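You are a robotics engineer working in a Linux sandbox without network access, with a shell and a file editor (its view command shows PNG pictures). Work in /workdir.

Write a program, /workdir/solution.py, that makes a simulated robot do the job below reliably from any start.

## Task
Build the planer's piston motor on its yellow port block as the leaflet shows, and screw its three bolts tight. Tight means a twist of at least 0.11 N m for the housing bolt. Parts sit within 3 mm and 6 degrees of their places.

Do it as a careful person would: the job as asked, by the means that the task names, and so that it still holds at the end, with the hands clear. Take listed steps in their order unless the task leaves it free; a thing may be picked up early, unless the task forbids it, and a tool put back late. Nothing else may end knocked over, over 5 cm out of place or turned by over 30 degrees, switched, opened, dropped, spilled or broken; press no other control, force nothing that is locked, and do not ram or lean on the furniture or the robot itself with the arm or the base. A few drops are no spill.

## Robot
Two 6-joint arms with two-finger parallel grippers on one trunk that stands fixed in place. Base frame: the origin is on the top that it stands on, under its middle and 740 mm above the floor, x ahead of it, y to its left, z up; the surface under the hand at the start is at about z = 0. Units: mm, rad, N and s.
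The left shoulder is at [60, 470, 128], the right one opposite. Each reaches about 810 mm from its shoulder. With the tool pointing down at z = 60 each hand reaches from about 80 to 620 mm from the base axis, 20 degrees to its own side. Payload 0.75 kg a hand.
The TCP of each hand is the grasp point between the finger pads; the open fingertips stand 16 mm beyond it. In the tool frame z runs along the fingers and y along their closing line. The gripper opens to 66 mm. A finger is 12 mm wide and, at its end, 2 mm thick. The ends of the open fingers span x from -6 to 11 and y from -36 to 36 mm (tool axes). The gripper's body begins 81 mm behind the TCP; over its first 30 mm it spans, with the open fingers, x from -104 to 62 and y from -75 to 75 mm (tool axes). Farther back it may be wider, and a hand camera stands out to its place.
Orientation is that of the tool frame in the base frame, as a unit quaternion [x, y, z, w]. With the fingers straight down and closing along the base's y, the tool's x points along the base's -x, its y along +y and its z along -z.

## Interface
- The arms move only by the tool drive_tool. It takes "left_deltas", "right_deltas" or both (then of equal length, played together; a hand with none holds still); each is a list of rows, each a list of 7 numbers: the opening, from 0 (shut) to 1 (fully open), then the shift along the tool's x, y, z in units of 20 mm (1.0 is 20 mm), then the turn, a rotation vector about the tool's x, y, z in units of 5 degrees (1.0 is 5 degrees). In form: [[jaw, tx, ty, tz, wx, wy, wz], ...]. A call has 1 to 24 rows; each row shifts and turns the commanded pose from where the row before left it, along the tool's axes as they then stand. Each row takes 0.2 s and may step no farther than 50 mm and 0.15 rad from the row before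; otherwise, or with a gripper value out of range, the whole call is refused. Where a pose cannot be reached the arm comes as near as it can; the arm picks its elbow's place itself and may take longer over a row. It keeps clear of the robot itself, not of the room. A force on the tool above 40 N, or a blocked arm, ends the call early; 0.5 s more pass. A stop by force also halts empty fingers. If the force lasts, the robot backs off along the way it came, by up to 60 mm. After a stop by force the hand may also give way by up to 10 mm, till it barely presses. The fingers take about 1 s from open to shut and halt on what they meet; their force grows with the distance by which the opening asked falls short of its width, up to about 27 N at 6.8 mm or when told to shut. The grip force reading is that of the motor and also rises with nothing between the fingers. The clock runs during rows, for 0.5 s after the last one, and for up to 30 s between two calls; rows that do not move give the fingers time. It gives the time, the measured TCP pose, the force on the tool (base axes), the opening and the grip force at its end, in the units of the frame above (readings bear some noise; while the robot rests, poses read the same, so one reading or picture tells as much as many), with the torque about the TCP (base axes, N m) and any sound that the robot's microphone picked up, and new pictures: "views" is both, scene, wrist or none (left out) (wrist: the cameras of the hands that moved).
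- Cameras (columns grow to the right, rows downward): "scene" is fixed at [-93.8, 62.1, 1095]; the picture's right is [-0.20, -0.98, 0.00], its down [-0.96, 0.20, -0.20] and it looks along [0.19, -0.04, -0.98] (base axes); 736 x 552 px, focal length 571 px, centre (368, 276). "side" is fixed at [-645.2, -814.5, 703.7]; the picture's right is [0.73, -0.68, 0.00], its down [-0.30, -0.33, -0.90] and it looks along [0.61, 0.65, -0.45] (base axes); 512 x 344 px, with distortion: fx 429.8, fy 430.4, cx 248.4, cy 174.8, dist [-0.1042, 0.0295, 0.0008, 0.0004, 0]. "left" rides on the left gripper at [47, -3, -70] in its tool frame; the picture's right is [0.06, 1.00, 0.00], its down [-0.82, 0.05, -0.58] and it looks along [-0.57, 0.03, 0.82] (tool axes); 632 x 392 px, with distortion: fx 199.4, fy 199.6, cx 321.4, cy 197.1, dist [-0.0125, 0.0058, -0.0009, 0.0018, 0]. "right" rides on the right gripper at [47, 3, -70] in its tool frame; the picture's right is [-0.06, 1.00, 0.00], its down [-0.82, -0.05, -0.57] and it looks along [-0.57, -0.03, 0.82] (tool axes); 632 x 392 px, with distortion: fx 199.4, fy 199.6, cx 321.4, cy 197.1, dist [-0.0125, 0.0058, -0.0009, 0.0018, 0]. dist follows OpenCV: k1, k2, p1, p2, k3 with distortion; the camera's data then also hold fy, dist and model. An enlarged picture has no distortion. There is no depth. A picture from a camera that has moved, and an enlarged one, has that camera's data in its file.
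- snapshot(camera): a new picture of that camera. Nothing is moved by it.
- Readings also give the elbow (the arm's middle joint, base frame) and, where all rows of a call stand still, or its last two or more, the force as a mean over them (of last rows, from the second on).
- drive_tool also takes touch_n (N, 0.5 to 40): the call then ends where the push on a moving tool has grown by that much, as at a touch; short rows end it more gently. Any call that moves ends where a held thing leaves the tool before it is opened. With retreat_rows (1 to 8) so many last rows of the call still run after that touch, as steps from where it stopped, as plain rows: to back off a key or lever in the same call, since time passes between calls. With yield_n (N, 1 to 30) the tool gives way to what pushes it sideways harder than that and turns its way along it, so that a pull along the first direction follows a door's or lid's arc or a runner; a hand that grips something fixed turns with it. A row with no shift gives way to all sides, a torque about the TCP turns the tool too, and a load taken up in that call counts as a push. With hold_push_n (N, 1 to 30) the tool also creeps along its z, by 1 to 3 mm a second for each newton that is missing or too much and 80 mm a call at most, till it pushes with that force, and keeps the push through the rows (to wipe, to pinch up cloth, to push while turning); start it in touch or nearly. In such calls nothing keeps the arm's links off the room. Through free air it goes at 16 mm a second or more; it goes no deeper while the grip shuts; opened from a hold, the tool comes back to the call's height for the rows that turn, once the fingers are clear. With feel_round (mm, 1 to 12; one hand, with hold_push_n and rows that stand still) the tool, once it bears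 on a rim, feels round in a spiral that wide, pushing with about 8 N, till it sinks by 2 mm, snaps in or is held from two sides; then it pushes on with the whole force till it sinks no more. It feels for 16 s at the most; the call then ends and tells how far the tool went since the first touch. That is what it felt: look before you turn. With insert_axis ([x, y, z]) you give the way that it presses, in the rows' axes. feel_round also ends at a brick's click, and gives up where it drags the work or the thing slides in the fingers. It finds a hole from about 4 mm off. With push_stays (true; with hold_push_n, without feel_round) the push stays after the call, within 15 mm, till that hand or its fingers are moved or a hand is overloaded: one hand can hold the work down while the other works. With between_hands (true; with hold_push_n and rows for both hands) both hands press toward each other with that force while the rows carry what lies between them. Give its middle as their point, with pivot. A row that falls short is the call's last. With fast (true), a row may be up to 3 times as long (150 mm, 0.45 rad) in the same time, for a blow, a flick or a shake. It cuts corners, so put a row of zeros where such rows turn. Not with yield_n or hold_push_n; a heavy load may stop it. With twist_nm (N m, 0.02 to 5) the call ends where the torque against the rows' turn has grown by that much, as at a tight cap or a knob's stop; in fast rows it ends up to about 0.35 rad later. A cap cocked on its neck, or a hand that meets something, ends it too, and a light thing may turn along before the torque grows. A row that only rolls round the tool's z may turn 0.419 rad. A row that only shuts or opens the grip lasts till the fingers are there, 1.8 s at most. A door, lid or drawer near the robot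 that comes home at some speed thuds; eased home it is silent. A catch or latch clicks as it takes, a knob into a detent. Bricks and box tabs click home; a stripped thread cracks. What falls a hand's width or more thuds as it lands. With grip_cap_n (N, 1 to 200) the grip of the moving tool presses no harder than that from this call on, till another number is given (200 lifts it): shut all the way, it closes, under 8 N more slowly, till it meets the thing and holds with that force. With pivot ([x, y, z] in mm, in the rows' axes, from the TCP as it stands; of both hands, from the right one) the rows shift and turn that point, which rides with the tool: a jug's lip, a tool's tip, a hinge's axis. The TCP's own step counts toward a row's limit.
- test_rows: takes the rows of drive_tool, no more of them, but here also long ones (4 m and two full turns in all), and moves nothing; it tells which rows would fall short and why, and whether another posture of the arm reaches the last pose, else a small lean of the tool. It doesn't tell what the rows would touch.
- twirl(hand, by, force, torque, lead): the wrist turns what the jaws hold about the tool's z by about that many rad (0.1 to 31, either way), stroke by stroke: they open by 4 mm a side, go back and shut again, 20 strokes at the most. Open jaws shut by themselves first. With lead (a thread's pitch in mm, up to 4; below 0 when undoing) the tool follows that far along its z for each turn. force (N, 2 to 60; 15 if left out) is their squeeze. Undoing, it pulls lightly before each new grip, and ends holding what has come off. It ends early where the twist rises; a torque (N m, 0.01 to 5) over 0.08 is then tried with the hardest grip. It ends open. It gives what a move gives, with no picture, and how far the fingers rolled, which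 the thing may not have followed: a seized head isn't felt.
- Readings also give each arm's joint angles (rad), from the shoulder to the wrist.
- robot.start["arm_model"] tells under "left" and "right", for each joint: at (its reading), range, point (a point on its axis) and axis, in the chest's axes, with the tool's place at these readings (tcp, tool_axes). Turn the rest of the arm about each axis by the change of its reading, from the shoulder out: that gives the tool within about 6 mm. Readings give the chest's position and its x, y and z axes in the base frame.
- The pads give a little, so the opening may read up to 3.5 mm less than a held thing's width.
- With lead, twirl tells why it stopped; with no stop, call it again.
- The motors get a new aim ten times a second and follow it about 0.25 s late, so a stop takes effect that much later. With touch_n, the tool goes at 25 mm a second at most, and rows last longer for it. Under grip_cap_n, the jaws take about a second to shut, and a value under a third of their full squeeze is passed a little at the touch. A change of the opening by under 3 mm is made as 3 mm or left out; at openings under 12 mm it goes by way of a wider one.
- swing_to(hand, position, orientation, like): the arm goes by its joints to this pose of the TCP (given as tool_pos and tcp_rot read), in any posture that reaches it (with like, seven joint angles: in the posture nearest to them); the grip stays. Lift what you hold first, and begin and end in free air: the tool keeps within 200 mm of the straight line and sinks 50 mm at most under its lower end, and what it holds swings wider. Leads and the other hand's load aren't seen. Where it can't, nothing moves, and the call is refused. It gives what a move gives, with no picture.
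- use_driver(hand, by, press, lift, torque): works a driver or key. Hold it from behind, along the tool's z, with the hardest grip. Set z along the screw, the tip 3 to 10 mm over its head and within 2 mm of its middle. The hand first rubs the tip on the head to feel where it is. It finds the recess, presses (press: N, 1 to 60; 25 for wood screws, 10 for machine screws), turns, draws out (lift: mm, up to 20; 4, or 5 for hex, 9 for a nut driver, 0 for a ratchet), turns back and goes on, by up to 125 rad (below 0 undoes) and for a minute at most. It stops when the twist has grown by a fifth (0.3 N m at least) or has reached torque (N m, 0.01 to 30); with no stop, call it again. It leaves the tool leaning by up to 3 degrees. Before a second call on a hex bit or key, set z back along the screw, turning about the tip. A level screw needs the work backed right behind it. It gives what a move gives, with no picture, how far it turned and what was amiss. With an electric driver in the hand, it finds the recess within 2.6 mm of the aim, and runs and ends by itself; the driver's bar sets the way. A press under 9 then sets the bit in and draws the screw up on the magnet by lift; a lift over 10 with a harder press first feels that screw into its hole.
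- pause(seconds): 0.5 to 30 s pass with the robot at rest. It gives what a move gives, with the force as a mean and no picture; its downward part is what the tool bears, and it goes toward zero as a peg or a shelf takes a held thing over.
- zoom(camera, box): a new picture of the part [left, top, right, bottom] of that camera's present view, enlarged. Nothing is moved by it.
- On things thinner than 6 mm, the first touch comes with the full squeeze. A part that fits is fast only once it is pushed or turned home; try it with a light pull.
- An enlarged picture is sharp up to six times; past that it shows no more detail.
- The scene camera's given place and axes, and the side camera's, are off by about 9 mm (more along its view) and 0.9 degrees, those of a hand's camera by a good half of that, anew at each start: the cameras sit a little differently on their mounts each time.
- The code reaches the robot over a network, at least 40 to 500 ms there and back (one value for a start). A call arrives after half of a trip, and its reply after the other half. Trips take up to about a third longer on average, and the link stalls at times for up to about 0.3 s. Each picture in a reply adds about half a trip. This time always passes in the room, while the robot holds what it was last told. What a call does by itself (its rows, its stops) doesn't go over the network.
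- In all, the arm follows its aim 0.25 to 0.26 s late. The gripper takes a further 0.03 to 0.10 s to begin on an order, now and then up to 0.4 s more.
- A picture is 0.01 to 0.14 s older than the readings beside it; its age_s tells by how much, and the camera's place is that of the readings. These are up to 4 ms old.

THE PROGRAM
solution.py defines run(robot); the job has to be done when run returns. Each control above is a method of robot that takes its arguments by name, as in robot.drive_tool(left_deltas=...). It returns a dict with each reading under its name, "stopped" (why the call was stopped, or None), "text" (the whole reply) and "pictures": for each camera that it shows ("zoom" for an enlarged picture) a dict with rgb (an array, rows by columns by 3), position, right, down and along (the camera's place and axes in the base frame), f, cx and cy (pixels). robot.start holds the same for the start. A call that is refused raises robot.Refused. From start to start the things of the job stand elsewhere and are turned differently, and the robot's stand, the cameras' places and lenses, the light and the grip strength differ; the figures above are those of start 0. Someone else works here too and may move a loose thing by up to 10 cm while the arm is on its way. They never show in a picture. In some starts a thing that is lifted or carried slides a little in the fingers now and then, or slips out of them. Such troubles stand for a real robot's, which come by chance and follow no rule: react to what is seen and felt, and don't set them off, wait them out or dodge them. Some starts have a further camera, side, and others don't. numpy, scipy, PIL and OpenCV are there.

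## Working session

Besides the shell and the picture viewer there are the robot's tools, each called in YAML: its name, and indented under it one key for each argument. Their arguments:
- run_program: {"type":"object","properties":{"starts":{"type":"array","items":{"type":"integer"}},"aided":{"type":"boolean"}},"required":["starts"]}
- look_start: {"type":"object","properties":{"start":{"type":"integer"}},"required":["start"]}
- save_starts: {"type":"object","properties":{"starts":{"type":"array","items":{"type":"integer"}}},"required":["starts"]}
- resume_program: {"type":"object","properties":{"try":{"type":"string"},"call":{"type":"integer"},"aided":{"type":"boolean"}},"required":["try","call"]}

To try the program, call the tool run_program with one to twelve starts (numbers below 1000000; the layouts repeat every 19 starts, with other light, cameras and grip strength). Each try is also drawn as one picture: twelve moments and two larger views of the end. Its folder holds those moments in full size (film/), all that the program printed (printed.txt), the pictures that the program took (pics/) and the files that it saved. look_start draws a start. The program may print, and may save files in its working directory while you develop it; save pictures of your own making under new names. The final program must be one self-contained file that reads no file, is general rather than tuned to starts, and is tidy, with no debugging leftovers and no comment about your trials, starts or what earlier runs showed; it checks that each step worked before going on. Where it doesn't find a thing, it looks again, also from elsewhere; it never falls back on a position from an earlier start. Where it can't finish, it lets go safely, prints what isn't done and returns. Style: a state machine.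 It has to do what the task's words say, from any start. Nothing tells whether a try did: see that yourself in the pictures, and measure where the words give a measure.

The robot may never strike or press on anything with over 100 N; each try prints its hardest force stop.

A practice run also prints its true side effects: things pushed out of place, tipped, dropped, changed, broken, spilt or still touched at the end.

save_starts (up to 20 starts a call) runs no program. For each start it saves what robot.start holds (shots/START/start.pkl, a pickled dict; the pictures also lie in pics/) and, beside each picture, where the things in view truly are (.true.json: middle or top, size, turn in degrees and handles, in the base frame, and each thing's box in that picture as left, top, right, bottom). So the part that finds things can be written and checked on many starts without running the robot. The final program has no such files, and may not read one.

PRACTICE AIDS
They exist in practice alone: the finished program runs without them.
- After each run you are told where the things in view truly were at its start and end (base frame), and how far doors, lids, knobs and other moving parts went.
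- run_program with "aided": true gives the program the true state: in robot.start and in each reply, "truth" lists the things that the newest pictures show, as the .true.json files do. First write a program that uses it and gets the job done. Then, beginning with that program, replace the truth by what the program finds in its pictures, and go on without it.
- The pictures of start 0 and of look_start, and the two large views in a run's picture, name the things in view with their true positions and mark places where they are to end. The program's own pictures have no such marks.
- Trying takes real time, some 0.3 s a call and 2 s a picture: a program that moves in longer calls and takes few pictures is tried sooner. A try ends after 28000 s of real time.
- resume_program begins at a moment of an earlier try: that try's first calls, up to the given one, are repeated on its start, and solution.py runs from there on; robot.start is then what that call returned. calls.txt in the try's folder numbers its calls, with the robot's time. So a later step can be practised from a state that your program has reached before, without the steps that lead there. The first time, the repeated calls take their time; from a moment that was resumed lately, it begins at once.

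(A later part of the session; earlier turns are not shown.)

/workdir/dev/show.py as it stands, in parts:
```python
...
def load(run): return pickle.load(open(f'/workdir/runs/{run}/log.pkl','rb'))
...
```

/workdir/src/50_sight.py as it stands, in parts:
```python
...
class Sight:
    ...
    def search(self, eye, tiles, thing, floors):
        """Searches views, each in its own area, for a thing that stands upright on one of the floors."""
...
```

```bash
cd /workdir && cat src/80_job.py; cat dev/harness.py; cat dev/lib.py; cat dev/sum.py; cat dev/d1.py
```

```text
# ------------------------------------------------------------------------------------------ job

class Job(Fitter):
    """The state machine. Each state does one piece of the work, checks it, and gives the next state."""

    def __init__(self, robot):
        super().__init__(robot)
        self.block, self.tray, self.stand = Thing(BLOCK), Thing(TRAY), Thing(STAND)
        self.pistons = [Thing(PISTON, self.tray) for _ in TRAY_HOLES]
        self.shaft, self.bolts = Thing(SHAFT, self.stand), [Thing(BOLT, self.stand) for _ in BOLT_HOLES]
        self.plates = [Thing(shape) for shape in (VALVE, RETAINER, THRUST)]
        self.loose = [Thing(shape) for shape in (HOUSING, BARREL, GUIDE)]
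        self.steps = self.leaflet()
        self.untightened = self.steps[-len(self.bolts):]
        self.rail, self.setbacks = None, 0

    def leaflet(self):
        """The steps in the leaflet's order."""
        block, shaft = self.block, self.shaft
        (valve, retainer, thrust), (housing, barrel, guide) = self.plates, self.loose
        stack = [block, barrel, retainer]
        return [
            Step(valve, [Level(block, 59)], Level(block, 48), [block], 0),
            Step(barrel, [Level(block, 59)], Level(block, 53), [block]),
            Step(guide, [Level(barrel, 48)], Level(barrel, 40), [block, barrel], 0),
            Step(retainer, [Level(guide, 14)], Level(barrel, 48), [block, barrel, guide], -7),
            *[Step(piston, [Level(retainer, 4, bore), Level(barrel, 40, bore)], Level(barrel, 7, bore), stack, 50)
              for piston, bore in zip(self.pistons, BORES)],
            Step(shaft, [Level(barrel, 48), Level(barrel, 17.6, tries=TURNS), Level(block, 59)], Level(barrel, 1.3), stack),
            Step(thrust, [Level(shaft, 107), Level(shaft, 61.5)], Level(barrel, 56), [block, barrel, shaft], -3),
            Step(housing, [Level(block, 114), Level(block, 89.5), Level(block, 48)], Level(block, 44), [block]),
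            *[Step(bolt, [Level(housing, 80, lug)], Level(housing, -2, lug), [block, housing], 83, 3.5)
              for bolt, lug in zip(self.bolts, LUGS)]]

    @property
    def step(self):
        return (self.steps + self.untightened)[0]

    def run(self, state):
        while state:
            try:
                state = state()
            except (Trouble, self.robot.Refused, np.linalg.LinAlgError) as trouble:
                print("Trouble:", trouble)
                state = self.after_trouble(state)

    def after_trouble(self, state):
        if state == self.give_up or not self.steps + self.untightened:
            return self.report
        self.step.troubles += 1
        if self.step.troubles > 6:
            return self.give_up
        return state if state in (self.survey, self.measure) else self.recover

    def survey(self):
        """Clears the scene camera's view, and finds the fixtures and the loose parts in it."""
        for arm in self.arms:
            arm.settle(raised(arm.tool(), 15))
            self.park(arm)
        whole, tiles = [self.tile(self.scene, BENCH, 25)], [self.tile(self.scene, area, 40) for area in split(BENCH, 300)]
        for thing in (self.block, self.tray, self.stand):
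            self.search(self.scene, whole, thing, [0])
        for thing in self.loose[:2] + self.plates + self.loose[2:]:
            self.search(self.scene, tiles, thing, [RAIL_TOP if thing in self.plates else 0])
        return self.measure

    def measure(self):
        """Tunes both hands' cameras on the block, places the racks, and finds what is still missing."""
        if self.block not in self.things:
            self.seek(self.block, [0])
        for arm in self.arms[::-1]:
            self.tune(self.call_arm(arm.chain.points[0]))
            if arm is self.arms[1]:
                self.read_racks()
        for thing in self.loose + self.plates:
            if thing not in self.things:
                self.seek(thing, [RAIL_TOP if thing in self.plates else 0], self.plates[0].place[:3, 3]
                          if self.plates[0] in self.things else None)
        places = np.array([plate.pose[:2, 3] for plate in self.plates])
        self.rail = np.arctan2(*np.linalg.svd(places - places.mean(axis=0))[2][0][::-1])
        self.step.troubles = 0
        return self.fetch

    def tune(self, arm):
        arm.jaw = 1.0
        for height, turn in ((200, 0), (170, 1.2), (170, -1.2), (150, 0)):
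            self.hover(arm, self.block.pose[:3, 3], height, turn)
            if self.calibrate(arm):
                break
        else:
            raise Trouble("the fingers are not seen")
        self.sight(arm, self.block, 50)
        for turn in (0.6, -0.6):
            self.hover(arm, self.block.pose[:3, 3], 145, turn)
            self.sight(arm, self.block, 10)

    def read_racks(self):
        """Places the tray and the stand, and what stands in them."""
        for rack in (self.tray, self.stand):
            if rack not in self.things:
                self.seek(rack, [0])
            arm = self.call_arm(rack.pose[:3, 3])
            for turn in (0, 1):
                self.hover(arm, rack.pose[:3, 3], 190, turn)
                self.sight(arm, rack, 25)
        view, ends = self.picture(arm, self.stand.corners()), []
        for yaw in (0, np.pi):
            self.expect(self.shaft, self.stand.pose @ upright(yaw=yaw) @ upright(*SHAFT_HOLE, 4), 1, lean=0.02)
            ends.append((self.match(arm, view, self.shaft).support, yaw))
        self.stand.place = self.stand.place @ upright(yaw=max(ends)[1])
        for part, hole in zip([self.shaft] + self.bolts + self.pistons, [SHAFT_HOLE] + BOLT_HOLES + TRAY_HOLES):
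            self.expect(part, part.rack.pose @ upright(*hole, 4), 0.9, 0.5, 0.02, 0.5 if part in self.bolts else 0.01)
        for bolt in self.bolts:
            self.observe(arm, view, bolt)

    def fetch(self):
        """Takes the next part, so that the wrist is little rolled at its seat."""
        step = self.step
        part, period = step.part, step.part.shape.period
        arm = self.call_arm(part.pose[:3, 3])
        turn = wrap(yaw_of(part.pose) - yaw_of(step.place()))
        rest = wrap(turn, period) if period else 0
        part.place = part.place @ upright(yaw=rest - turn)
        headings = np.arange(24) * 15 * DEG
        if part.shape is BOLT:
            headings = yaw_of(part.pose) + np.arange(30, 360, 60) * DEG
        elif part in self.plates and abs(part.pose[2, 3] - RAIL_TOP) < 6:
            headings = [self.rail, self.rail + np.pi]
        step.origin = part.pose
        self.grasp(arm, part, headings, arm.bearing(step.seat.position()) + rest)
        return self.fit

    def fit(self):
        """Sets the held part in its place."""
        step = self.step
        self.insert(step)
        self.let_go(self.arm, upright(*step.seat.position(), yaw_of(step.part.pose)))
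        return self.check

    def check(self):
        """Makes sure that the part sits where it belongs."""
        step = self.step
        if not (self.look(self.arm, *step.marks, step.part, margin=20) and self.is_seated(step)):
            raise Trouble("the %s is not seated" % step.part.shape.name)
        self.steps.pop(0).troubles = 0
        return self.fetch if self.steps else self.tighten

    def tighten(self):
        """Screws the next bolt down until it bears the twist with its head on the housing."""
        step, arm = self.step, self.arm
        bolt, arm.jaw = step.part, 21 / OPENING
        self.travel(arm, self.on_head(bolt, 18))
        self.sight(arm, bolt, 10, *step.marks)
        arm.steer(self.on_head(bolt, 11), UP * TIP, [0.8, 0.8, 2, 0.012, 0.012, 0.06])
        for _ in range(12):
            if self.stroke(step):
                break
        else:
            raise Trouble("a bolt does not get tight")
        arm.move(raised(arm.tool(), 25), pace=8, free=False)
        self.sight(arm, bolt, 10, *step.marks)
        if self.height(step, step.gates[0]) > -86.5:
            raise Trouble("a bolt sticks before its head is down")
        self.untightened.pop(0)
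        return self.tighten if self.untightened else self.finish

    def recover(self):
        """Draws the hand back, and goes on from what it still holds."""
        step, arm = self.step, self.arm
        if arm.load and abs(arm.width - GRIPS[step.part.shape][1]) < 6:
            arm.move(raised(arm.tool(), max(10, 20 - self.height(step, step.gates[0])) if
                            np.hypot(*(step.part.pose[:2, 3] - step.seat.position()[:2])) < 30 else 10), pace=8, free=False)
            arm.settle(raised(arm.tool(), 5))
            return self.fit
        if arm.load:
            arm.load = None
            self.expect(step.part, upright(*arm.tool()[:2, 3], step.origin[2, 3], yaw_of(step.origin)), 3, 1, 0.02, 0.2)
        arm.set_jaw(min(OPENING, GRIPS[step.part.shape][1] + 12))
        arm.move(raised(arm.tool(), self.headroom(arm, arm.tool()) - arm.tool()[2, 3] + 1), pace=12, free=False)
        arm.settle(raised(arm.tool(), 5))
        return self.find if self.steps else self.tighten

    def find(self):
        """Looks for the part again: where it was last known, then farther off."""
        step, arm = self.step, self.arm
        part, near = step.part, step.part.pose[:3, 3]
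        self.expect(part, part.pose, 4, 2, 0.03, 0.2)
        if self.look(arm, *step.marks[:1] if np.hypot(*(near - step.seat.position())[:2]) < 30 else [], part, margin=30):
            return self.check if self.is_seated(step) else self.fetch
        self.seek(part, [0, RAIL_TOP] if part in self.plates else [0], near)
        return self.fetch

    def give_up(self):
        """Sets a held part down where it came from."""
        arm = self.arm
        if arm.load:
            self.travel(arm, raised(self.step.origin, 45) @ inv(arm.grip))
            arm.move(self.step.origin @ inv(arm.grip), pace=5, free=False)
            self.let_go(arm, self.step.origin)
        return self.finish

    def finish(self):
        self.park(self.arm)
        return self.report

    def report(self):
        if self.steps:
            print("Not fitted:", ", ".join(step.part.shape.name for step in self.steps))
        if self.untightened:
            print("Bolts not tight:", len(self.untightened))
        else:
            print("The motor is built and its bolts are tight.")
        return None


def run(robot):
    cv2.setNumThreads(1)
    job = Job(robot)
    job.run(job.survey)


# ======================= DEV HARNESS
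import pickle, time, os, sys, io, traceback
np.set_printoptions(linewidth=200, suppress=True, precision=2)
LOG=[]; FITS=[]; CALL=[0]; T0=time.time()
_note=open('notes.txt','a',buffering=1)
def note(*a): print('[%d]'%CALL[0],*a,file=_note)
TR={}
def log_truth(tr):
    for t in (tr['things'] if isinstance(tr,dict) else tr):
        k=t.get('name'); v=[t.get(a) for a in('centre','yaw','tilt')]
        key=(k,str(v))
        if key not in TR: TR[key]=1; note('     truth',k,v)
class Rec:
    def __init__(s, robot): s.r=robot; s.start=robot.start; s.Refused=robot.Refused; s.tag=''; s.last=robot.start
    def __getattr__(s,n):
        f=getattr(s.r,n)
        def g(**k):
            CALL[0]+=1
            o=f(**k)
            for c,p in (o.get('pictures') or {}).items(): p['call']=CALL[0]
            r={a:b for a,b in o.items() if a not in('pictures',)}
            if n=='zoom': r['cam']={a:b for a,b in o['pictures']['zoom'].items() if a!='rgb'}
            else:
                s.last=o
                if n in('drive_tool','swing_to') and not o.get('stopped'): r.pop('text',None)
            if o.get('stopped'): note(n,'STOPPED',o.get('stopped'))
            if o.get('truth'): log_truth(o['truth'])
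            for a in o:
                if 'sound' in a or 'heard' in a: note('SOUND',a,o[a])
            LOG.append((CALL[0],n,s.tag,k,r))
            return o
        return g
_vi=View.__init__
def _view_init(self,p): _vi(self,p); self.call=p.get('call',0)
View.__init__=_view_init
_locate=locate
def locate(view,shape,prior,doubt,others=(),**k):
    t=time.process_time(); f=_locate(view,shape,prior,doubt,others,**k); d=twist_between(prior,f.T)
    R=prior[:3,:3]
    FITS.append(dict(call=view.call,shape=shape.name,prior=prior,doubt=doubt,others=[(s.name,T) for s,T in others],T=f.T,support=f.support,count=f.count,mask=cv2.imencode('.png',view.mask)[1]))
    note('   fit %-16s f%4d sup %.2f n %4d d'%(shape.name,view.f,f.support,f.count),d[:3]@R,np.degrees(d[3:]@R),'chi %.1f cpu %.2f'%(np.sqrt(d@np.linalg.solve(doubt,d)),time.process_time()-t))
    return f
class _P(pickle.Pickler):
    def persistent_id(s,o):
        if isinstance(o,Rec): return ('robot',0)
        if isinstance(o,Shape): return ('shape',o.name)
        if isinstance(o,type) and globals().get(o.__name__) is o: return ('class',o.__name__)
        if isinstance(o,np.ndarray) and o.ndim==3 and o.size>100000: return ('none',0)
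def checkpoint(obj,name):
    with open('state_%04d_%s.pkl'%(CALL[0],name),'wb') as f: _P(f).dump(obj)
    if name.startswith('check'): dump()
def restore(path,robot):
    class U(pickle.Unpickler):
        def persistent_load(s,i):
            if i[0]=='robot': return robot
            if i[0]=='none': return None
            if i[0]=='class': return globals()[i[1]]
            return [v for v in globals().values() if isinstance(v,Shape) and v.name==i[1]][0]
    CALL[0]=int(os.path.basename(path).split('_')[1])
    return U(open(path,'rb')).load()
def dump():
    pickle.dump((LOG,FITS),open('log.pkl','wb'))
def run(robot):
    cv2.setNumThreads(1)
    rob=Rec(robot)
    try: dev_main(rob)
    except Exception: traceback.print_exc(limit=-4,file=sys.stdout); note(traceback.format_exc())
    finally: dump(); print('calls',CALL[0],'wall %.0f cpu %.0f'%(time.time()-T0,time.process_time()))
_follow=Arm.follow
def follow(self,path,free=True):
    q0=self.joints; _follow(self,path,free); J=self.chain.forward(self.joints)[1]; e=self.joints-path[-1]
    note('  mv',self.name[0],'n',len(path),'dq',np.round(1000*(path[-1]-q0)).astype(int),'mm',np.round(J[:3]@e,1),'tcp',np.round(self.tool()[:3,3],1),'' if free else 'contact')
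Arm.follow=follow
START=int(os.getcwd().split('start')[-1].split('_')[0])
def _state(name):
    f=getattr(Job,name)
    def g(self):
        left=self.steps+self.untightened; st=left[0] if left else None
        note('STATE',name,st and st.part.shape.name,len(self.steps),'t=%.0f'%self.robot.last['time'])
        try: r=f(self)
        except Exception as e:
            note('TROUBLE',name,st and st.part.shape.name,len(self.steps),repr(e)[:200]); self.next='recover'; checkpoint(self,'trouble%d'%len(self.steps)); dump(); raise
        finally:
            if name=='check':
                e=twist_between(st.place(),st.part.pose); note('PLACED',st.part.shape.name,e[:3],e[3:]/DEG)
        if name=='fetch': note('GRASPED',st.part.shape.name,self.arm.width,self.arm.grip[:3,3],rotvec(self.arm.grip[:3,:3]@DOWN)/DEG)
        if name in('survey','measure'):
            for t in self.things: note('   at',t.shape.name,t.pose[:3,3],'%.1f'%(yaw_of(t.pose)/DEG))
        if name in('check','measure','tighten','fetch'): self.next=r.__name__; checkpoint(self,'%s%d'%(name,len(self.steps)))
        return r
    g.__name__=name; setattr(Job,name,g)
for _n in 'survey measure fetch fit check tighten recover find give_up finish'.split(): _state(_n)
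_height=Fitter.height
def _h(self,step,level):
    h=_height(self,step,level); c=sys._getframe(1).f_code.co_name
    if c in('enter','insert','sink','tighten') and (CALL[0],id(level))!=getattr(self,'_l',0): note(' h',c,'z%.0f'%level.position()[2],step.part.pose[:3,3]-level.position(),'F',self.robot.last[self.arm.name+'_force']); self._l=(CALL[0],id(level))
    return h
Fitter.height=_h
_cg=Sight.check_grip
def _cg2(self,arm,view):
    g=arm.grip; _cg(self,arm,view); d=twist_between(g,arm.grip)
    if np.abs(d[:3]).max()>1.5 or np.abs(d[3:]).max()>0.03: note('SLID',arm.load.shape.name,d[:3],d[3:]/DEG)
Sight.check_grip=_cg2
_roll=Arm.roll
def _roll2(self,a,p,**k):
    r=_roll(self,a,p,**k); note(' roll %.2f'%a,'q %.2f'%self.joints[5],'twist',self.twist,'w',self.width,'STOP' if r else ''); return r
Arm.roll=_roll2
def resume(rob,run,name):
    import glob
    job=restore(sorted(glob.glob('/workdir/runs/%s/state_*_%s.pkl'%(run,name)))[0],rob); return job
def dev_main(rob):
    job=Job(rob); job.run(job.survey)
import glob,sys,pickle,json,os,time
sys.path.insert(0,'/workdir/dev')
for _f in sorted(glob.glob('/workdir/src/*.py')): exec(compile(open(_f).read(),_f,'exec'))
from show import load,pics,sheet
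from PIL import Image
np.set_printoptions(linewidth=200,suppress=True,precision=2)
SH={v.name:v for v in list(globals().values()) if isinstance(v,Shape)}
class Run:
    def __init__(s,name):
        s.dir=glob.glob('/workdir/runs/'+name)[0]; s.log,s.fits=pickle.load(open(s.dir+'/log.pkl','rb')); s.by={e[0]:e for e in s.log}
        z=s.zooms(); f=sorted(glob.glob(s.dir+'/pics/*_zoom.png'),key=lambda n:int(os.path.basename(n).split('_')[0])); s.files=dict(zip(z,f[-len(z):]))
    def zooms(s): return [e[0] for e in s.log if e[1]=='zoom']
    def view(s,call):
        p=dict(s.by[call][4]['cam']); p['rgb']=np.array(Image.open(s.files[call]).convert('RGB')); v=View(p); v.call=call
        for f in s.fits:
            if f['call']==call: v.mask=cv2.imdecode(f['mask'],0); break
        return v
    def draw(s,call,k=1.5,prior=False,crop=None):
        v=s.view(call); im=cv2.resize(v.rgb,None,fx=k,fy=k,interpolation=cv2.INTER_CUBIC); t=str(call)
        for f in s.fits:
            if f['call']==call and f['shape'] in SH:
                oth=[(SH[n],T) for n,T in f['others'] if n in SH]
                if prior: overlay(v,SH[f['shape']],f['prior'],oth,k,(255,0,0),im)
                overlay(v,SH[f['shape']],f['T'],oth,k,(0,255,0),im); t+=' %s %.2f'%(f['shape'].split()[-1],f['support'])
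        return t,im
def overlay(view,shape,T,others=(),k=2,color=(0,255,0),im=None):
    if im is None: im=cv2.resize(view.rgb,None,fx=k,fy=k,interpolation=cv2.INTER_CUBIC)
    p,t=visible_edges(view,shape,T,others)
    for u,v in np.round((view.project(p)+.5)*k-.5).astype(int): im[v,u]=color
    return im
def crop_to(im,view,shape,T,k=2,pad=20):
    p,t=visible_edges(view,shape,T); q=(view.project(p)+.5)*k
    a=np.maximum(q.min(0)-pad,0).astype(int); b=(q.max(0)+pad).astype(int)
    return im[a[1]:b[1],a[0]:b[0]]
def rectify(v,T,w,z0,z1,k=8,gain=1.0):
    """view resampled on the plane through the part's axis that faces the camera, with a mm grid"""
    eye=inv(T)[:3,3]; d=eye[:2]/np.hypot(*eye[:2]); side=np.array([-d[1],d[0],0])
    xs=np.arange(-w,w,1/k); zs=np.arange(z1,z0,-1/k); P=xs[None,:,None]*side+zs[:,None,None]*UP
    im=v.sample(v.rgb,v.project(apply(T,P))); im=(255*(im/255.)**(1/gain)).astype('u1')
    for z in range(int(z0)+1,int(z1)):
        y=int((z1-z)*k); im[y,:(16 if z%5==0 else 6)]=(255,0,0); im[y,-(16 if z%5==0 else 6):]=(255,0,0)
        if z%5==0:
            im[y,::4]=(255,0,0); cv2.putText(im,str(z),(17,y+4),0,.4,(255,0,255))
    for x in range(-int(w)+1,int(w)):
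        u=int((x+w)*k); im[::(4 if x%5==0 else 10**9),u]=(0,255,0)
        for z in range(int(z0)//10*10+10,int(z1),10): y=int((z1-z)*k); im[max(y-3,0):y+3,u]=(0,255,0)
    return im,np.hypot(*eye[:2]),eye[2]
def samples(runs,shape,least=0.2,cam=None,minf=0):
    out=[]
    for name in runs:
        r=Run(name)
        for f in r.fits:
            c=r.by[f['call']][3]['camera']
            if f['shape']==shape and f['support']>least and c!='scene' and r.by[f['call']][4]['cam']['f']>minf:
                out.append([r.view(f['call']),f['T'].copy(),[(SH[n],T) for n,T in f['others'] if n in SH],name[:3]+name[9:]+':%d'%f['call'],f['prior']])
    return out
def bundle(make,p0,S,sigmas=(4,3,2,2,1.4,1.4,1,1,.8,.8),sp=1.5,pose_sd=(10,10,10,.05,.05,.05),use_prior=False):
    names=list(p0); th=np.array([p0[k] for k in names],float); t0=th.copy(); n=len(th)
    for sigma in sigmas:
        sh=make(**dict(zip(names,th))); alt=[make(**dict(zip(names,th+1e-4*np.eye(n)[i]))) for i in range(n)]
        N=n+6*len(S); A=np.zeros((N,N)); b=np.zeros(N); A[:n,:n]=np.eye(n)/sp**2; b[:n]=(t0-th)/sp**2; sup=[]
        for k,s in enumerate(S):
            v,T,oth=s[:3]; eye=inv(T)[:3,3]; P,Tn=sh.contours(eye); pts=apply(T,P); keep=np.flatnonzero((pts[:,2]>10)&v.shows(v.project(pts)))
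            for (sc,pl),sl in [(o,-1.0) for o in oth]+[((sh,T),0.12)]:
                bk=inv(pl); keep=keep[~sc.hides(apply(bk,pts[keep]),bk[:3,3],sl)]
            pts=pts[keep]; an,no=v.normals(pts,Tn[keep]@T[:3,:3].T); off,st=v.crossings(an,no,int(2.5*sigma+2))
            vo=st*np.exp(-.5*(off/sigma)**2); tot=vo.sum(1); pull=(vo*off).sum(1)/(tot+1e-9); w=tot/(tot+.25)/(6*sigma**2); sup.append(vo.max(1).mean())
            J=pixel_jacobian(v,pts,no,T[:3,3]); D=np.zeros((len(keep),n))
            for i,a in enumerate(alt):
                Q=list(a.contours(eye))[0]
                if len(Q)==len(P): D[:,i]=(J[:,:3]*((Q-P)[keep]@T[:3,:3].T)).sum(1)/1e-4
            idx=np.r_[np.arange(n),n+6*k+np.arange(6)]; M=np.c_[D,J]
            A[np.ix_(idx,idx)]+=M.T@(M*w[:,None]); b[idx]+=M.T@(w*pull)
            K=np.linalg.inv(spread(T,pose_sd)); A[np.ix_(idx[n:],idx[n:])]+=K
            if use_prior: b[idx[n:]]+=K@twist_between(T,s[4])
        d=np.linalg.solve(A,b)*1.3; th=th+d[:n]
        for k,s in enumerate(S): s[1]=moved(s[1],d[n+6*k:n+6*k+6])
    sd=np.sqrt(np.diag(np.linalg.inv(A))[:n]); print(' '.join('%s=%.2f(%.2f)'%x for x in zip(names,th,sd))); print(' support',np.array(sup))
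    return make(**dict(zip(names,th))),dict(zip(names,th))
def show_fits(sh,S,path='/workdir/pics/c1.png',cols=3,w=632,h=392,k=2):
    sheet([(s[3],crop_to(overlay(s[0],sh,s[1],s[2],k),s[0],sh,s[1],k)) for s in S],path,cols,w,h)
import sys,glob,re
for d in sorted(sum([glob.glob('/workdir/runs/'+a+'*') for a in sys.argv[1:]],[])):
    L=open(d+'/notes.txt').read().split('\n'); st=[l for l in L if 'STATE' in l]
    print('==',d.split('/')[-1],st[-1] if st else '', '| pecks',sum('h enter' in l for l in L))
    for l in L:
        if any(k in l for k in('TROUBLE','SLID','SOUND','Traceback','Error')) or ('STOPPED' in l and 'torque grew' not in l): print('   ',l[:190])
from lib import *
r=Run(sys.argv[1]); k=float(sys.argv[2])
ims=[r.draw(int(c),k) if not c.startswith('r') else (c,cv2.resize(r.view(int(c[1:])).rgb,None,fx=k,fy=k,interpolation=cv2.INTER_CUBIC)) for c in sys.argv[3:]]
sheet(ims,'/workdir/pics/c1.png',2 if len(ims)>1 else 1,int(632*k),int(392*k))
```

```bash
cd /workdir; cat dev/show.py; nproc; free -g; df -h /workdir | tail -1
```

```text
import pickle,sys,numpy as np
from PIL import Image, ImageDraw
def load(run): return pickle.load(open(f'/workdir/runs/{run}/log.pkl','rb'))
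def pics(log):
    out=[]
    for i,(n,tag,k,o) in enumerate(log):
        for c,p in (o.get('pictures') or {}).items(): out.append((i,tag,k.get('camera',c),p))
    return out
def sheet(ims,path,cols=3,w=632,h=392):
    rows=(len(ims)+cols-1)//cols
    W=Image.new('RGB',(w*cols,h*rows))
    for j,(t,im) in enumerate(ims):
        I=Image.fromarray(im); I.thumbnail((w,h)); ImageDraw.Draw(I).text((3,3),t,fill=(255,0,255)); W.paste(I,((j%cols)*w,(j//cols)*h))
    W.save(path)
2
               total        used        free      shared  buff/cache   available
Mem:               3           0           3           0           0           3
Swap:              0           0           0
/dev/vda        252G  2.8G   79G   4% /
```

```bash
cd /workdir && python3 dev/sum.py 026; ls runs/026_start26 | head -50
```

```text
== 026_start19 [1087] STATE finish None 0 t=1998 | pecks 66
    [205] SLID piston [ 4.49  0.21 -2.27] [-0.03  3.73 -0.26]
    [567] SLID housing bolt [ 2.17  0.2  -0.27] [-0.07  1.39  0.15]
    [598] SLID housing bolt [ 1.85 -0.03 -0.31] [ 0.02  1.16 -0.09]
    [623] SLID housing bolt [-0.32  0.36  1.54] [-0.23  0.41  0.17]
    [626] SLID housing bolt [ 2.08  0.09 -0.27] [-0.05  1.35 -0.11]
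    [767] TROUBLE tighten housing bolt 0 Trouble("the fingers missed the bolt's head")
    [807] TROUBLE tighten housing bolt 0 Trouble("the fingers missed the bolt's head")
    [998] TROUBLE tighten housing bolt 0 Trouble("the fingers missed the bolt's head")
    [1020] TROUBLE tighten housing bolt 0 Trouble("the fingers missed the bolt's head")
== 026_start21 [1007] STATE finish None 0 t=1853 | pecks 70
    [440] SLID drive shaft [-1.59 -0.15 -0.14] [ 0.07 -0.98  0.01]
    [530] SLID housing bolt [ 0.48 -1.06  1.45] [ 0.03  2.31 -0.17]
    [543] SLID housing bolt [-1.63  0.11  0.54] [-0.1  -0.94 -0.13]
    [563] SLID housing bolt [ 1.73  0.32 -0.13] [-0.16  1.1   0.31]
    [578] SLID housing bolt [-1.54  0.13  0.31] [ 0.   -0.97  0.12]
    [610] TROUBLE fit housing bolt 1 Trouble('the housing bolt is held up')
    [614] SLID housing bolt [ 2.96  0.05 -0.66] [-0.02  1.87 -0.  ]
    [631] SLID housing bolt [-1.58 -0.21  1.04] [ 0.08 -0.73 -0.13]
    [631] TROUBLE fit housing bolt 1 Trouble('the housing bolt does not reach its seat')
    [635] SLID housing bolt [ 2.78 -0.33 -1.01] [ 0.13  1.62 -0.38]
    [645] SLID housing bolt [-2.07  0.15  1.  ] [-0.05 -1.13  0.16]
    [697] TROUBLE tighten housing bolt 0 Trouble("the fingers missed the bolt's head")
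== 026_start22 [737] STATE finish drive shaft 6 t=1276 | pecks 48
    [63] SLID valve plate [ 0.24 -0.02 -0.07] [0.18 4.31 0.  ]
    [91] SLID cylinder barrel [ 2.77  0.07 -0.07] [-0.14  5.47 -0.39]
    [178] SLID piston [-1.52 -0.08  0.58] [ 0.03 -1.35  0.02]
    [292] TROUBLE fit piston 12 Trouble('the piston does not reach its seat')
    [503] TROUBLE fetch drive shaft 6 Trouble('the drive shaft is not where it was')
    [547] TROUBLE find drive shaft 6 Trouble('the drive shaft is nowhere to be seen')
    [555] TROUBLE fetch drive shaft 6 Trouble('the drive shaft is not where it was')
    [599] TROUBLE find drive shaft 6 Trouble('the drive shaft is nowhere to be seen')
    [645] TROUBLE find drive shaft 6 Trouble('the drive shaft is nowhere to be seen')
    [691] TROUBLE find drive shaft 6 Trouble('the drive shaft is nowhere to be seen')
    [737] TROUBLE find drive shaft 6 Trouble('the drive shaft is nowhere to be seen')
== 026_start23 [598] STATE finish drive shaft 6 t=1011 | pecks 44
    [442] TROUBLE fetch drive shaft 6 Trouble('the drive shaft is not where it was')
    [486] TROUBLE find drive shaft 6 Trouble('the drive shaft is nowhere to be seen')
    [494] TROUBLE fetch drive shaft 6 Trouble('the drive shaft is not where it was')
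    [538] TROUBLE find drive shaft 6 Trouble('the drive shaft is nowhere to be seen')
    [546] TROUBLE fetch drive shaft 6 Trouble('the drive shaft is not where it was')
    [590] TROUBLE find drive shaft 6 Trouble('the drive shaft is nowhere to be seen')
    [598] TROUBLE fetch drive shaft 6 Trouble('the drive shaft is not where it was')
== 026_start24 [1202] STATE finish None 0 t=2225 | pecks 74
    [218] TROUBLE fit piston 14 Trouble('the piston does not reach its seat')
    [359] SLID piston [-1.63  0.18 -0.19] [-0.29 -2.11 -0.14]
    [463] SLID piston [ 3.68  0.02 -2.57] [ 0.1   2.8  -0.33]
    [463] TROUBLE fit piston 7 Trouble('the piston does not reach its seat')
    [467] SLID piston [-5.32 -0.18  2.65] [ 0.15 -4.72  0.01]
    [578] SLID motor housing [0.19 1.52 0.01] [-1.14  0.14  0.25]
    [617] TROUBLE fetch housing bolt 3 Trouble('the fingers missed the housing bolt')
    [632] TROUBLE fetch housing bolt 3 Trouble('the fingers missed the housing bolt')
    [647] TROUBLE fetch housing bolt 3 Trouble('the fingers missed the housing bolt')
    [662] TROUBLE fetch housing bolt 3 Trouble('the fingers missed the housing bolt')
    [680] SLID housing bolt [ 2.76  0.3  -0.39] [-0.17  1.68  0.14]
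    [712] TROUBLE fetch housing bolt 2 Trouble('the fingers missed the housing bolt')
    [725] TROUBLE fetch housing bolt 2 Trouble('the fingers missed the housing bolt')
    [743] SLID housing bolt [ 3.    0.58 -0.35] [-0.23  1.91  0.87]
    [766] TROUBLE fetch housing bolt 1 Trouble('the fingers missed the housing bolt')
    [781] SLID housing bolt [-3.26 -0.94 -2.41] [ 0.21  0.2  -1.04]
    [784] SLID housing bolt [5.19 0.24 3.9 ] [-0.21  4.67  0.13]
    [868] TROUBLE tighten housing bolt 0 Trouble("the fingers missed the bolt's head")
    [1074] TROUBLE tighten housing bolt 0 Trouble("the fingers missed the bolt's head")
== 026_start25 [1068] STATE finish None 0 t=2015 | pecks 70
    [86] SLID cylinder barrel [ 1.55 -0.   -0.08] [-0.01  2.81 -0.16]
    [513] SLID thrust plate [ 0.46 -0.02 -0.27] [ 0.04  8.1  -0.29]
    [513] TROUBLE fit thrust plate 5 Trouble('the thrust plate does not reach its seat')
    [600] TROUBLE fetch housing bolt 3 Trouble('the fingers missed the housing bolt')
    [612] TROUBLE fetch housing bolt 3 Trouble('the fingers missed the housing bolt')
    [627] SLID housing bolt [ 1.19 -0.27  1.59] [-0.17  3.1   0.16]
    [630] SLID housing bolt [ 1.93  0.47 -1.21] [-0.18  0.97  0.42]
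    [671] SLID housing bolt [ 2.71  0.5  -0.16] [-0.24  1.77  0.28]
    [698] SLID housing bolt [-0.97  1.09  1.63] [-0.5   0.43 -0.07]
    [701] SLID housing bolt [ 2.14  0.25 -0.48] [-0.16  1.31  0.06]
    [905] TROUBLE tighten housing bolt 0 Trouble("the fingers missed the bolt's head")
== 026_start26 [251] STATE finish piston 14 t=411 | pecks 12
    [158] drive_tool STOPPED stopped in row 7 (right hand): the held thing left the tool; the commanded pose is now the measured one
    [158] TROUBLE fetch piston 15 Trouble('stopped in row 7 (right hand): the held thing left the tool; the commanded pose is now the measured one')
    [203] drive_tool STOPPED stopped in row 10 (right hand): the held thing left the tool; the commanded pose is now the measured one
    [203] TROUBLE fetch piston 14 Trouble('stopped in row 10 (right hand): the held thing left the tool; the commanded pose is now the measured one')
    [211] TROUBLE fetch piston 14 Trouble('the piston is not where it was')
    [219] TROUBLE fetch piston 14 Trouble('the piston is not where it was')
    [227] TROUBLE fetch piston 14 Trouble('the piston is not where it was')
    [235] TROUBLE fetch piston 14 Trouble('the piston is not where it was')
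    [243] TROUBLE fetch piston 14 Trouble('the piston is not where it was')
    [251] TROUBLE fetch piston 14 Trouble('the piston is not where it was')
== 026_start27 [994] STATE finish None 0 t=1917 | pecks 70
    [373] SLID piston [ 2.77 -0.01 -2.12] [0.1  1.74 0.07]
    [373] TROUBLE fit piston 8 Trouble('the piston does not reach its seat')
    [377] SLID piston [-4.33  0.23  2.13] [-0.28 -3.59 -0.28]
    [391] SLID piston [-1.85 -0.06 -0.28] [ 0.06 -2.3   0.28]
    [554] SLID housing bolt [-1.94  0.09  0.81] [-0.01 -1.04 -0.11]
    [571] SLID housing bolt [ 1.83  0.17 -0.04] [0.   1.24 0.27]
    [613] SLID housing bolt [-2.21  0.04  1.18] [-0.04 -1.12 -0.03]
    [757] TROUBLE tighten housing bolt 0 Trouble("the fingers missed the bolt's head")
    [955] TROUBLE tighten housing bolt 0 Trouble('the housing bolt is not where it was')
calls.txt
film
film.png
log.pkl
notes.txt
pics
printed.txt
solution.py
state_0040_measure19.pkl
state_0051_fetch19.pkl
state_0066_check18.pkl
state_0076_fetch18.pkl
state_0098_check17.pkl
state_0109_fetch17.pkl
state_0121_check16.pkl
state_0131_fetch16.pkl
state_0145_check15.pkl
state_0158_trouble15.pkl
state_0173_fetch15.pkl
state_0192_check14.pkl
state_0203_trouble14.pkl
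state_0211_trouble14.pkl
state_0219_trouble14.pkl
state_0227_trouble14.pkl
state_0235_trouble14.pkl
state_0243_trouble14.pkl
state_0251_trouble14.pkl
```

View /workdir/runs/026_start26/film.png

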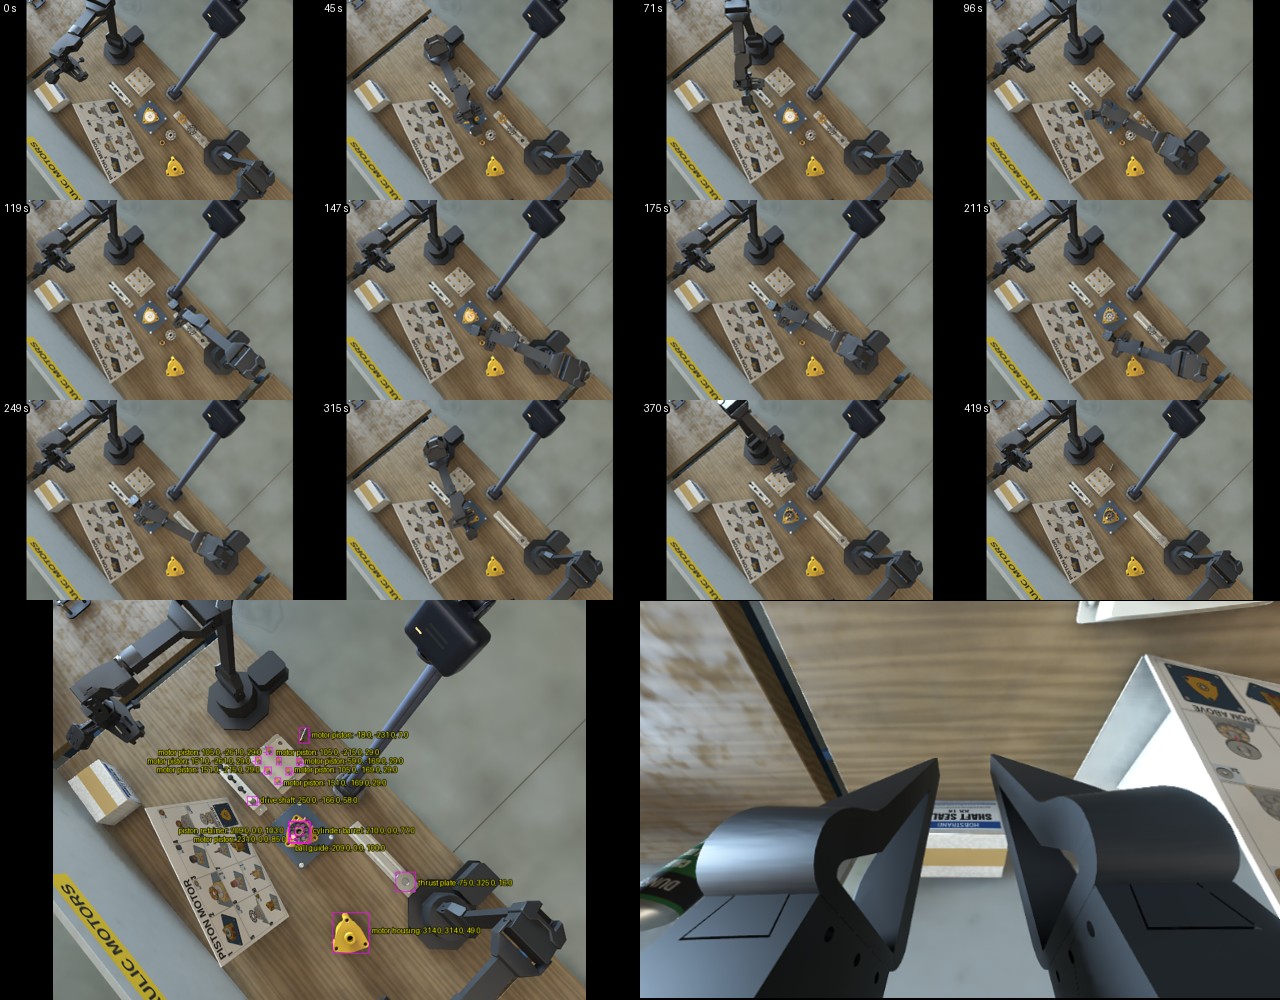

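```bash
cd /workdir && grep -n "" runs/026_start26/notes.txt | sed -n '/STATE fetch piston 15/,/STATE fit piston 15/p' | cut -c1-200 | head -80
```

```text
352:[145] STATE fetch piston 15 t=267
353:[147]   mv l n 23 dq [-1252  -744   699    11    37   297] mm [-0.2  0.4 -0.5] tcp [349.8 470.3 239.6] 
354:[149]   mv r n 25 dq [1547 -226  515   -5 -289  227] mm [-1.  -0.5  0.5] tcp [  65.8 -260.9  143.6] 
355:[150]    fit piston tray      f 689 sup 0.73 n  237 d [ 3.68  0.37 -1.06] [-0.43 -0.44 -0.08] chi 0.9 cpu 0.59
356:[150]    fit piston           f 689 sup 0.72 n  302 d [ 0.23 -0.1  -1.07] [0.64 0.3  0.02] chi 1.0 cpu 0.07
357:[151]   mv r n 5 dq [  -6  111  152  -12 -256   -3] mm [ 0.1 -0.1 -0.1] tcp [  67.1 -260.8   79.9] 
358:[152]    fit piston           f 690 sup 0.62 n  321 d [0.26 0.44 0.09] [ 0.26  0.25 -0.02] chi 0.5 cpu 0.06
359:[153]   mv r n 1 dq [  0   0  16   0 -27   0] mm [-0.2 -0.6 -0.4] tcp [  66.6 -261.8   75.3] 
360:[154]   mv r n 2 dq [ -3  37  15   2 -42  -3] mm [-0.2 -0.3 -0.5] tcp [  66.8 -261.1   63.4] 
361:[155]    fit piston           f 690 sup 0.59 n  316 d [0.23 0.13 0.26] [ 0.1   0.17 -0.05] chi 0.9 cpu 0.07
362:[156]      truth motor piston [[59.0, -261.0, 29.0], -90.0, 1]
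363:[157]    fit piston           f 690 sup 0.55 n  197 d [0.23 0.03 0.19] [ 0.   -0.44 -0.06] chi 1.0 cpu 0.06
364:[157]    fit piston           f 690 sup 0.55 n  197 d [0.23 0.03 0.22] [ 0.03 -0.45 -0.22] chi 1.0 cpu 0.05
365:[158] drive_tool STOPPED stopped in row 7 (right hand): the held thing left the tool; the commanded pose is now the measured one
366:[158]      truth motor piston [[58.0, -261.0, 29.0], -93.0, 0]
367:[158] TROUBLE fetch piston 15 Trouble('stopped in row 7 (right hand): the held thing left the tool; the commanded pose is now the measured one')
368:[158] STATE recover piston 15 t=292
369:[160]   mv r n 5 dq [   0  -70 -125    0  195   -1] mm [-0.   2.2  1.7] tcp [  66.4 -259.3  146. ] contact
370:[161] STATE find piston 15 t=296
371:[162]    fit piston           f 689 sup 0.71 n  257 d [-1.03 -1.46 -0.94] [0.49 0.03 5.2 ] chi 0.8 cpu 0.05
372:[162] STATE fetch piston 15 t=296
373:[163]   mv r n 3 dq [ -3   0  22   5 -20   3] mm [-0.2  1.2  2.2] tcp [  65.9 -260.1  145.4] 
374:[164]    fit piston tray      f 689 sup 0.71 n  282 d [-0.78 -0.24  0.23] [ 0.02  0.17 -0.01] chi 0.7 cpu 0.14
375:[164]    fit piston           f 689 sup 0.70 n  280 d [-0.37  0.35 -0.45] [ 0.14  0.11 -2.32] chi 1.6 cpu 0.06
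376:[165]   mv r n 5 dq [  -3  101  163    1 -260   -5] mm [0.8 1.  0.6] tcp [  67.3 -259.9   79.6] 
377:[166]    fit piston           f 690 sup 0.57 n  314 d [0.31 0.39 0.55] [0.11 0.03 0.54] chi 0.6 cpu 0.06
378:[167]   mv r n 1 dq [  0   0  19   2 -28  -7] mm [-0.8  1.3  1. ] tcp [  65.8 -259.9   75.5] 
379:[168]   mv r n 1 dq [ 0  0  0 -4  6  0] mm [-0.2 -0.6 -0. ] tcp [  66.3 -261.6   75.5] 
380:[169]   mv r n 2 dq [ -1  29  24   0 -55   1] mm [-0.4  0.5  0.3] tcp [  66.1 -260.5   63.5] 
381:[170]    fit piston           f 690 sup 0.56 n  310 d [0.   0.24 0.52] [0.06 0.05 0.34] chi 0.9 cpu 0.07
382:[171]      truth motor piston [[58.0, -261.0, 29.0], -93.0, 1]
383:[172]    fit piston           f 690 sup 0.54 n  195 d [0.44 0.05 0.18] [-0.01 -0.55 -0.09] chi 1.2 cpu 0.06
384:[172]    fit piston           f 690 sup 0.54 n  196 d [0.44 0.05 0.19] [ 0.01 -0.56 -0.36] chi 1.2 cpu 0.05
385:[173]      truth motor piston [[59.0, -259.0, 69.0], -93.0, 1]
386:[173]   mv r n 6 dq [  0 -82 -87   0 169   0] mm [ 0.7  0.6 -0.1] tcp [  66.9 -259.9  103.3] contact
387:[173] GRASPED piston 12.4 [ 1.16 -0.42 59.94] [-0.22 -0.78 75.49]
388:[173] STATE fit piston 15 t=310
```

```bash
cd /workdir && cat > /tmp/s1.py <<'E'
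import glob,re,collections,numpy as np
S=collections.defaultdict(list); W=collections.defaultdict(list)
for d in sorted(glob.glob('runs/026*')):
    st=None
    for l in open(d+'/notes.txt'):
        m=re.search(r'STATE (\w+)',l)
        if m: st=m.group(1)
        m=re.search(r'fit (.{16}) f\s*(\d+) sup ([\d.]+) n\s*(\d+).*chi ([\d.]+)',l)
        if m and st in('fetch','check','tighten','fit'): S[(m.group(1).strip(),st)].append((float(m.group(3)),float(m.group(5))))
        m=re.search(r'GRASPED (\D+) ([\d.]+)',l)
        if m: W[m.group(1)].append(float(m.group(2)))
        m=re.search(r'roll .* w ([\d.]+)',l)
        if m: W['stroke'].append(float(m.group(1)))
for k in sorted(S):
    a=np.array(S[k]); print(k,len(a),'sup',np.percentile(a[:,0],[1,10,50]).round(2),'chi',np.percentile(a[:,1],[50,90,99]).round(1))
for k in W: print(k,np.percentile(W[k],[0,10,50,90,100]))
E
python3 /tmp/s1.py; cat dev/k1.py | head -40; python3 -c "
import pickle;s=pickle.load(open('shots/0/start.pkl','rb'));print(s['arm_model']['right'])"
```

```text
('ball guide', 'check') 16 sup [0.62 0.64 0.7 ] chi [1.  1.5 2.3]
('ball guide', 'fetch') 40 sup [0.53 0.57 0.63] chi [1.1 1.7 2.1]
('ball guide', 'fit') 72 sup [0.57 0.59 0.68] chi [0.2 1.3 2.8]
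('bolt stand', 'fetch') 35 sup [0.74 0.75 0.82] chi [0.8 1.4 1.7]
('cylinder barrel', 'check') 98 sup [0.   0.55 0.7 ] chi [0.5 0.9 2. ]
('cylinder barrel', 'fetch') 40 sup [0.53 0.58 0.66] chi [0.7 1.3 1.6]
('cylinder barrel', 'fit') 417 sup [0.06 0.52 0.64] chi [0.5 1.1 2.2]
('drive shaft', 'check') 10 sup [0.55 0.57 0.66] chi [0.5 0.9 1.4]
('drive shaft', 'fetch') 31 sup [0.11 0.21 0.54] chi [1.  3.  4.4]
('drive shaft', 'fit') 74 sup [0.34 0.47 0.56] chi [0.3 0.9 1.6]
('housing bolt', 'check') 15 sup [0.3  0.41 0.54] chi [1.9 3.2 3.6]
('housing bolt', 'fetch') 102 sup [0.55 0.57 0.62] chi [1.2 2.4 3.8]
('housing bolt', 'fit') 100 sup [0.38 0.44 0.53] chi [0.4 1.2 1.9]
('housing bolt', 'tighten') 174 sup [0.29 0.39 0.46] chi [1.2 2.  3.3]
('motor housing', 'check') 20 sup [0.38 0.4  0.51] chi [1.4 2.7 4. ]
('motor housing', 'fetch') 25 sup [0.52 0.53 0.58] chi [0.9 1.6 1.7]
('motor housing', 'fit') 100 sup [0.41 0.5  0.56] chi [1.  2.6 4.8]
('motor housing', 'tighten') 174 sup [0.34 0.42 0.5 ] chi [1.1 2.6 3.5]
('piston', 'check') 64 sup [0.75 0.77 0.86] chi [0.3 0.5 0.6]
('piston', 'fetch') 342 sup [0.24 0.49 0.56] chi [1.1 1.8 2.9]
('piston', 'fit') 544 sup [0.29 0.35 0.44] chi [0.4 0.9 1.5]
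('piston retainer', 'check') 77 sup [0.49 0.5  0.55] chi [0.9 1.7 3.6]
('piston retainer', 'fetch') 40 sup [0.57 0.59 0.64] chi [0.8 1.4 1.9]
('piston retainer', 'fit') 345 sup [0.48 0.52 0.57] chi [0.8 2.3 4.2]
('piston tray', 'fetch') 72 sup [0.53 0.57 0.64] chi [1.  1.4 1.8]
('port block', 'check') 126 sup [0.61 0.66 0.74] chi [0.7 1.4 6. ]
('port block', 'fit') 492 sup [0.48 0.61 0.72] chi [0.9 1.4 2.4]
('port block', 'tighten') 174 sup [0.54 0.58 0.71] chi [0.3 1.  1.9]
('thrust plate', 'check') 5 sup [0.65 0.67 0.75] chi [0.9 1.1 1.2]
('thrust plate', 'fetch') 25 sup [0.58 0.59 0.6 ] chi [0.5 1.5 1.7]
('thrust plate', 'fit') 48 sup [0.51 0.57 0.66] chi [0.2 0.4 2.6]
('valve plate', 'check') 8 sup [0.62 0.63 0.7 ] chi [0.4 0.4 0.4]
('valve plate', 'fetch') 40 sup [0.64 0.65 0.68] chi [0.8 1.3 2.1]
('valve plate', 'fit') 48 sup [0.61 0.62 0.68] chi [0.1 0.3 2.5]
valve plate [58.2  58.27 58.3  58.33 58.4 ]
cylinder barrel [59.4  59.4  59.5  59.53 59.6 ]
ball guide [27.2  27.27 27.3  27.4  27.4 ]
piston retainer [58.9  58.9  58.95 59.03 59.1 ]
piston [12.3 12.3 12.4 12.5 12.5]
drive shaft [14.9  14.94 15.   15.06 15.1 ]
thrust plate [58.   58.04 58.2  58.3  58.3 ]
motor housing [30.1  30.14 30.4  30.4  30.4 ]
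housing bolt [11.8 11.8 11.9 11.9 12. ]
stroke [11.8 11.8 11.9 12.2 13. ]
from lib import *
st=pickle.load(open('/workdir/shots/1/start.pkl','rb'))
m=st['arm_model']['right']; print(np.array(m['range'])); print(np.array(m['axis'])); print(np.array(m['point'])); print(m['at'],m['tcp'])
ch=Chain(st,'right'); q0=np.array([1.2,0.2,1.5,0,1.3,0])
def G(lean): return pose(rotation=rot([0,-lean,0]))@pose((-PAD,0,-TIP))
for z in (115,225):
  for lean in (57,90):
    print('place z',z,'lean',lean)
    for h in range(-180,180,30):
        T=pointing_down((210,0,z),h*DEG)
        try:
            q=ch.inverse(T@G(0),q0)
            for l in np.linspace(0,lean,12): q=ch.inverse(T@G(l*DEG),q)
            print('  h',h,q)
        except Trouble: print('  h',h,'--',int(l))
for p in ((-18,-231,4),(105,-215,22),(250,-300,4)):
    print('pick',p)
    for h in range(-180,180,45):
        T=pointing_down(p,h*DEG)
        try:
            q=ch.inverse(T@G(0),q0)
            for l in np.linspace(0,-33,8): q=ch.inverse(T@G(l*DEG),q)
            print('  h',h,q)
        except Trouble: print('  h',h,'--',int(l))
{'at': [0.62535, -0.20735, 0.0, 1.37096, -0.00175, 1.98653, 0.62238], 'range': [[-3.05433, 3.05433], [-1.81514, 1.22173], [0.0, 0.0], [0.03491, 3.10669], [-3.05433, 3.05433], [-1.8326, 2.19911], [-3.05433, 3.05433]], 'point': [[60.0, -470.0, -48.0], [60.0, -470.0, 0.0], [60.0, -470.0, 0.0], [57.2, -472.0, 305.9], [206.1, -364.5, 385.1], [280.5, -310.8, 424.7], [279.9, -311.4, 319.9]], 'axis': [[0.0, 0.0, 1.0], [-0.5854, 0.8107, 0.0], [0.0, 0.0, 0.0], [-0.5854, 0.8107, 0.0], [0.7445, 0.5375, 0.396], [-0.5849, 0.8111, -0.0015], [-0.0061, -0.0063, -1.0]], 'slides': [False, False, False, False, False, False, False], 'tcp': [279.4, -312.0, 224.9], 'tool_axes': [[-1.0, -0.0015, 0.0053], [-0.0016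, 1.0, -0.0063], [-0.0053, -0.0063, -1.0]]}
```

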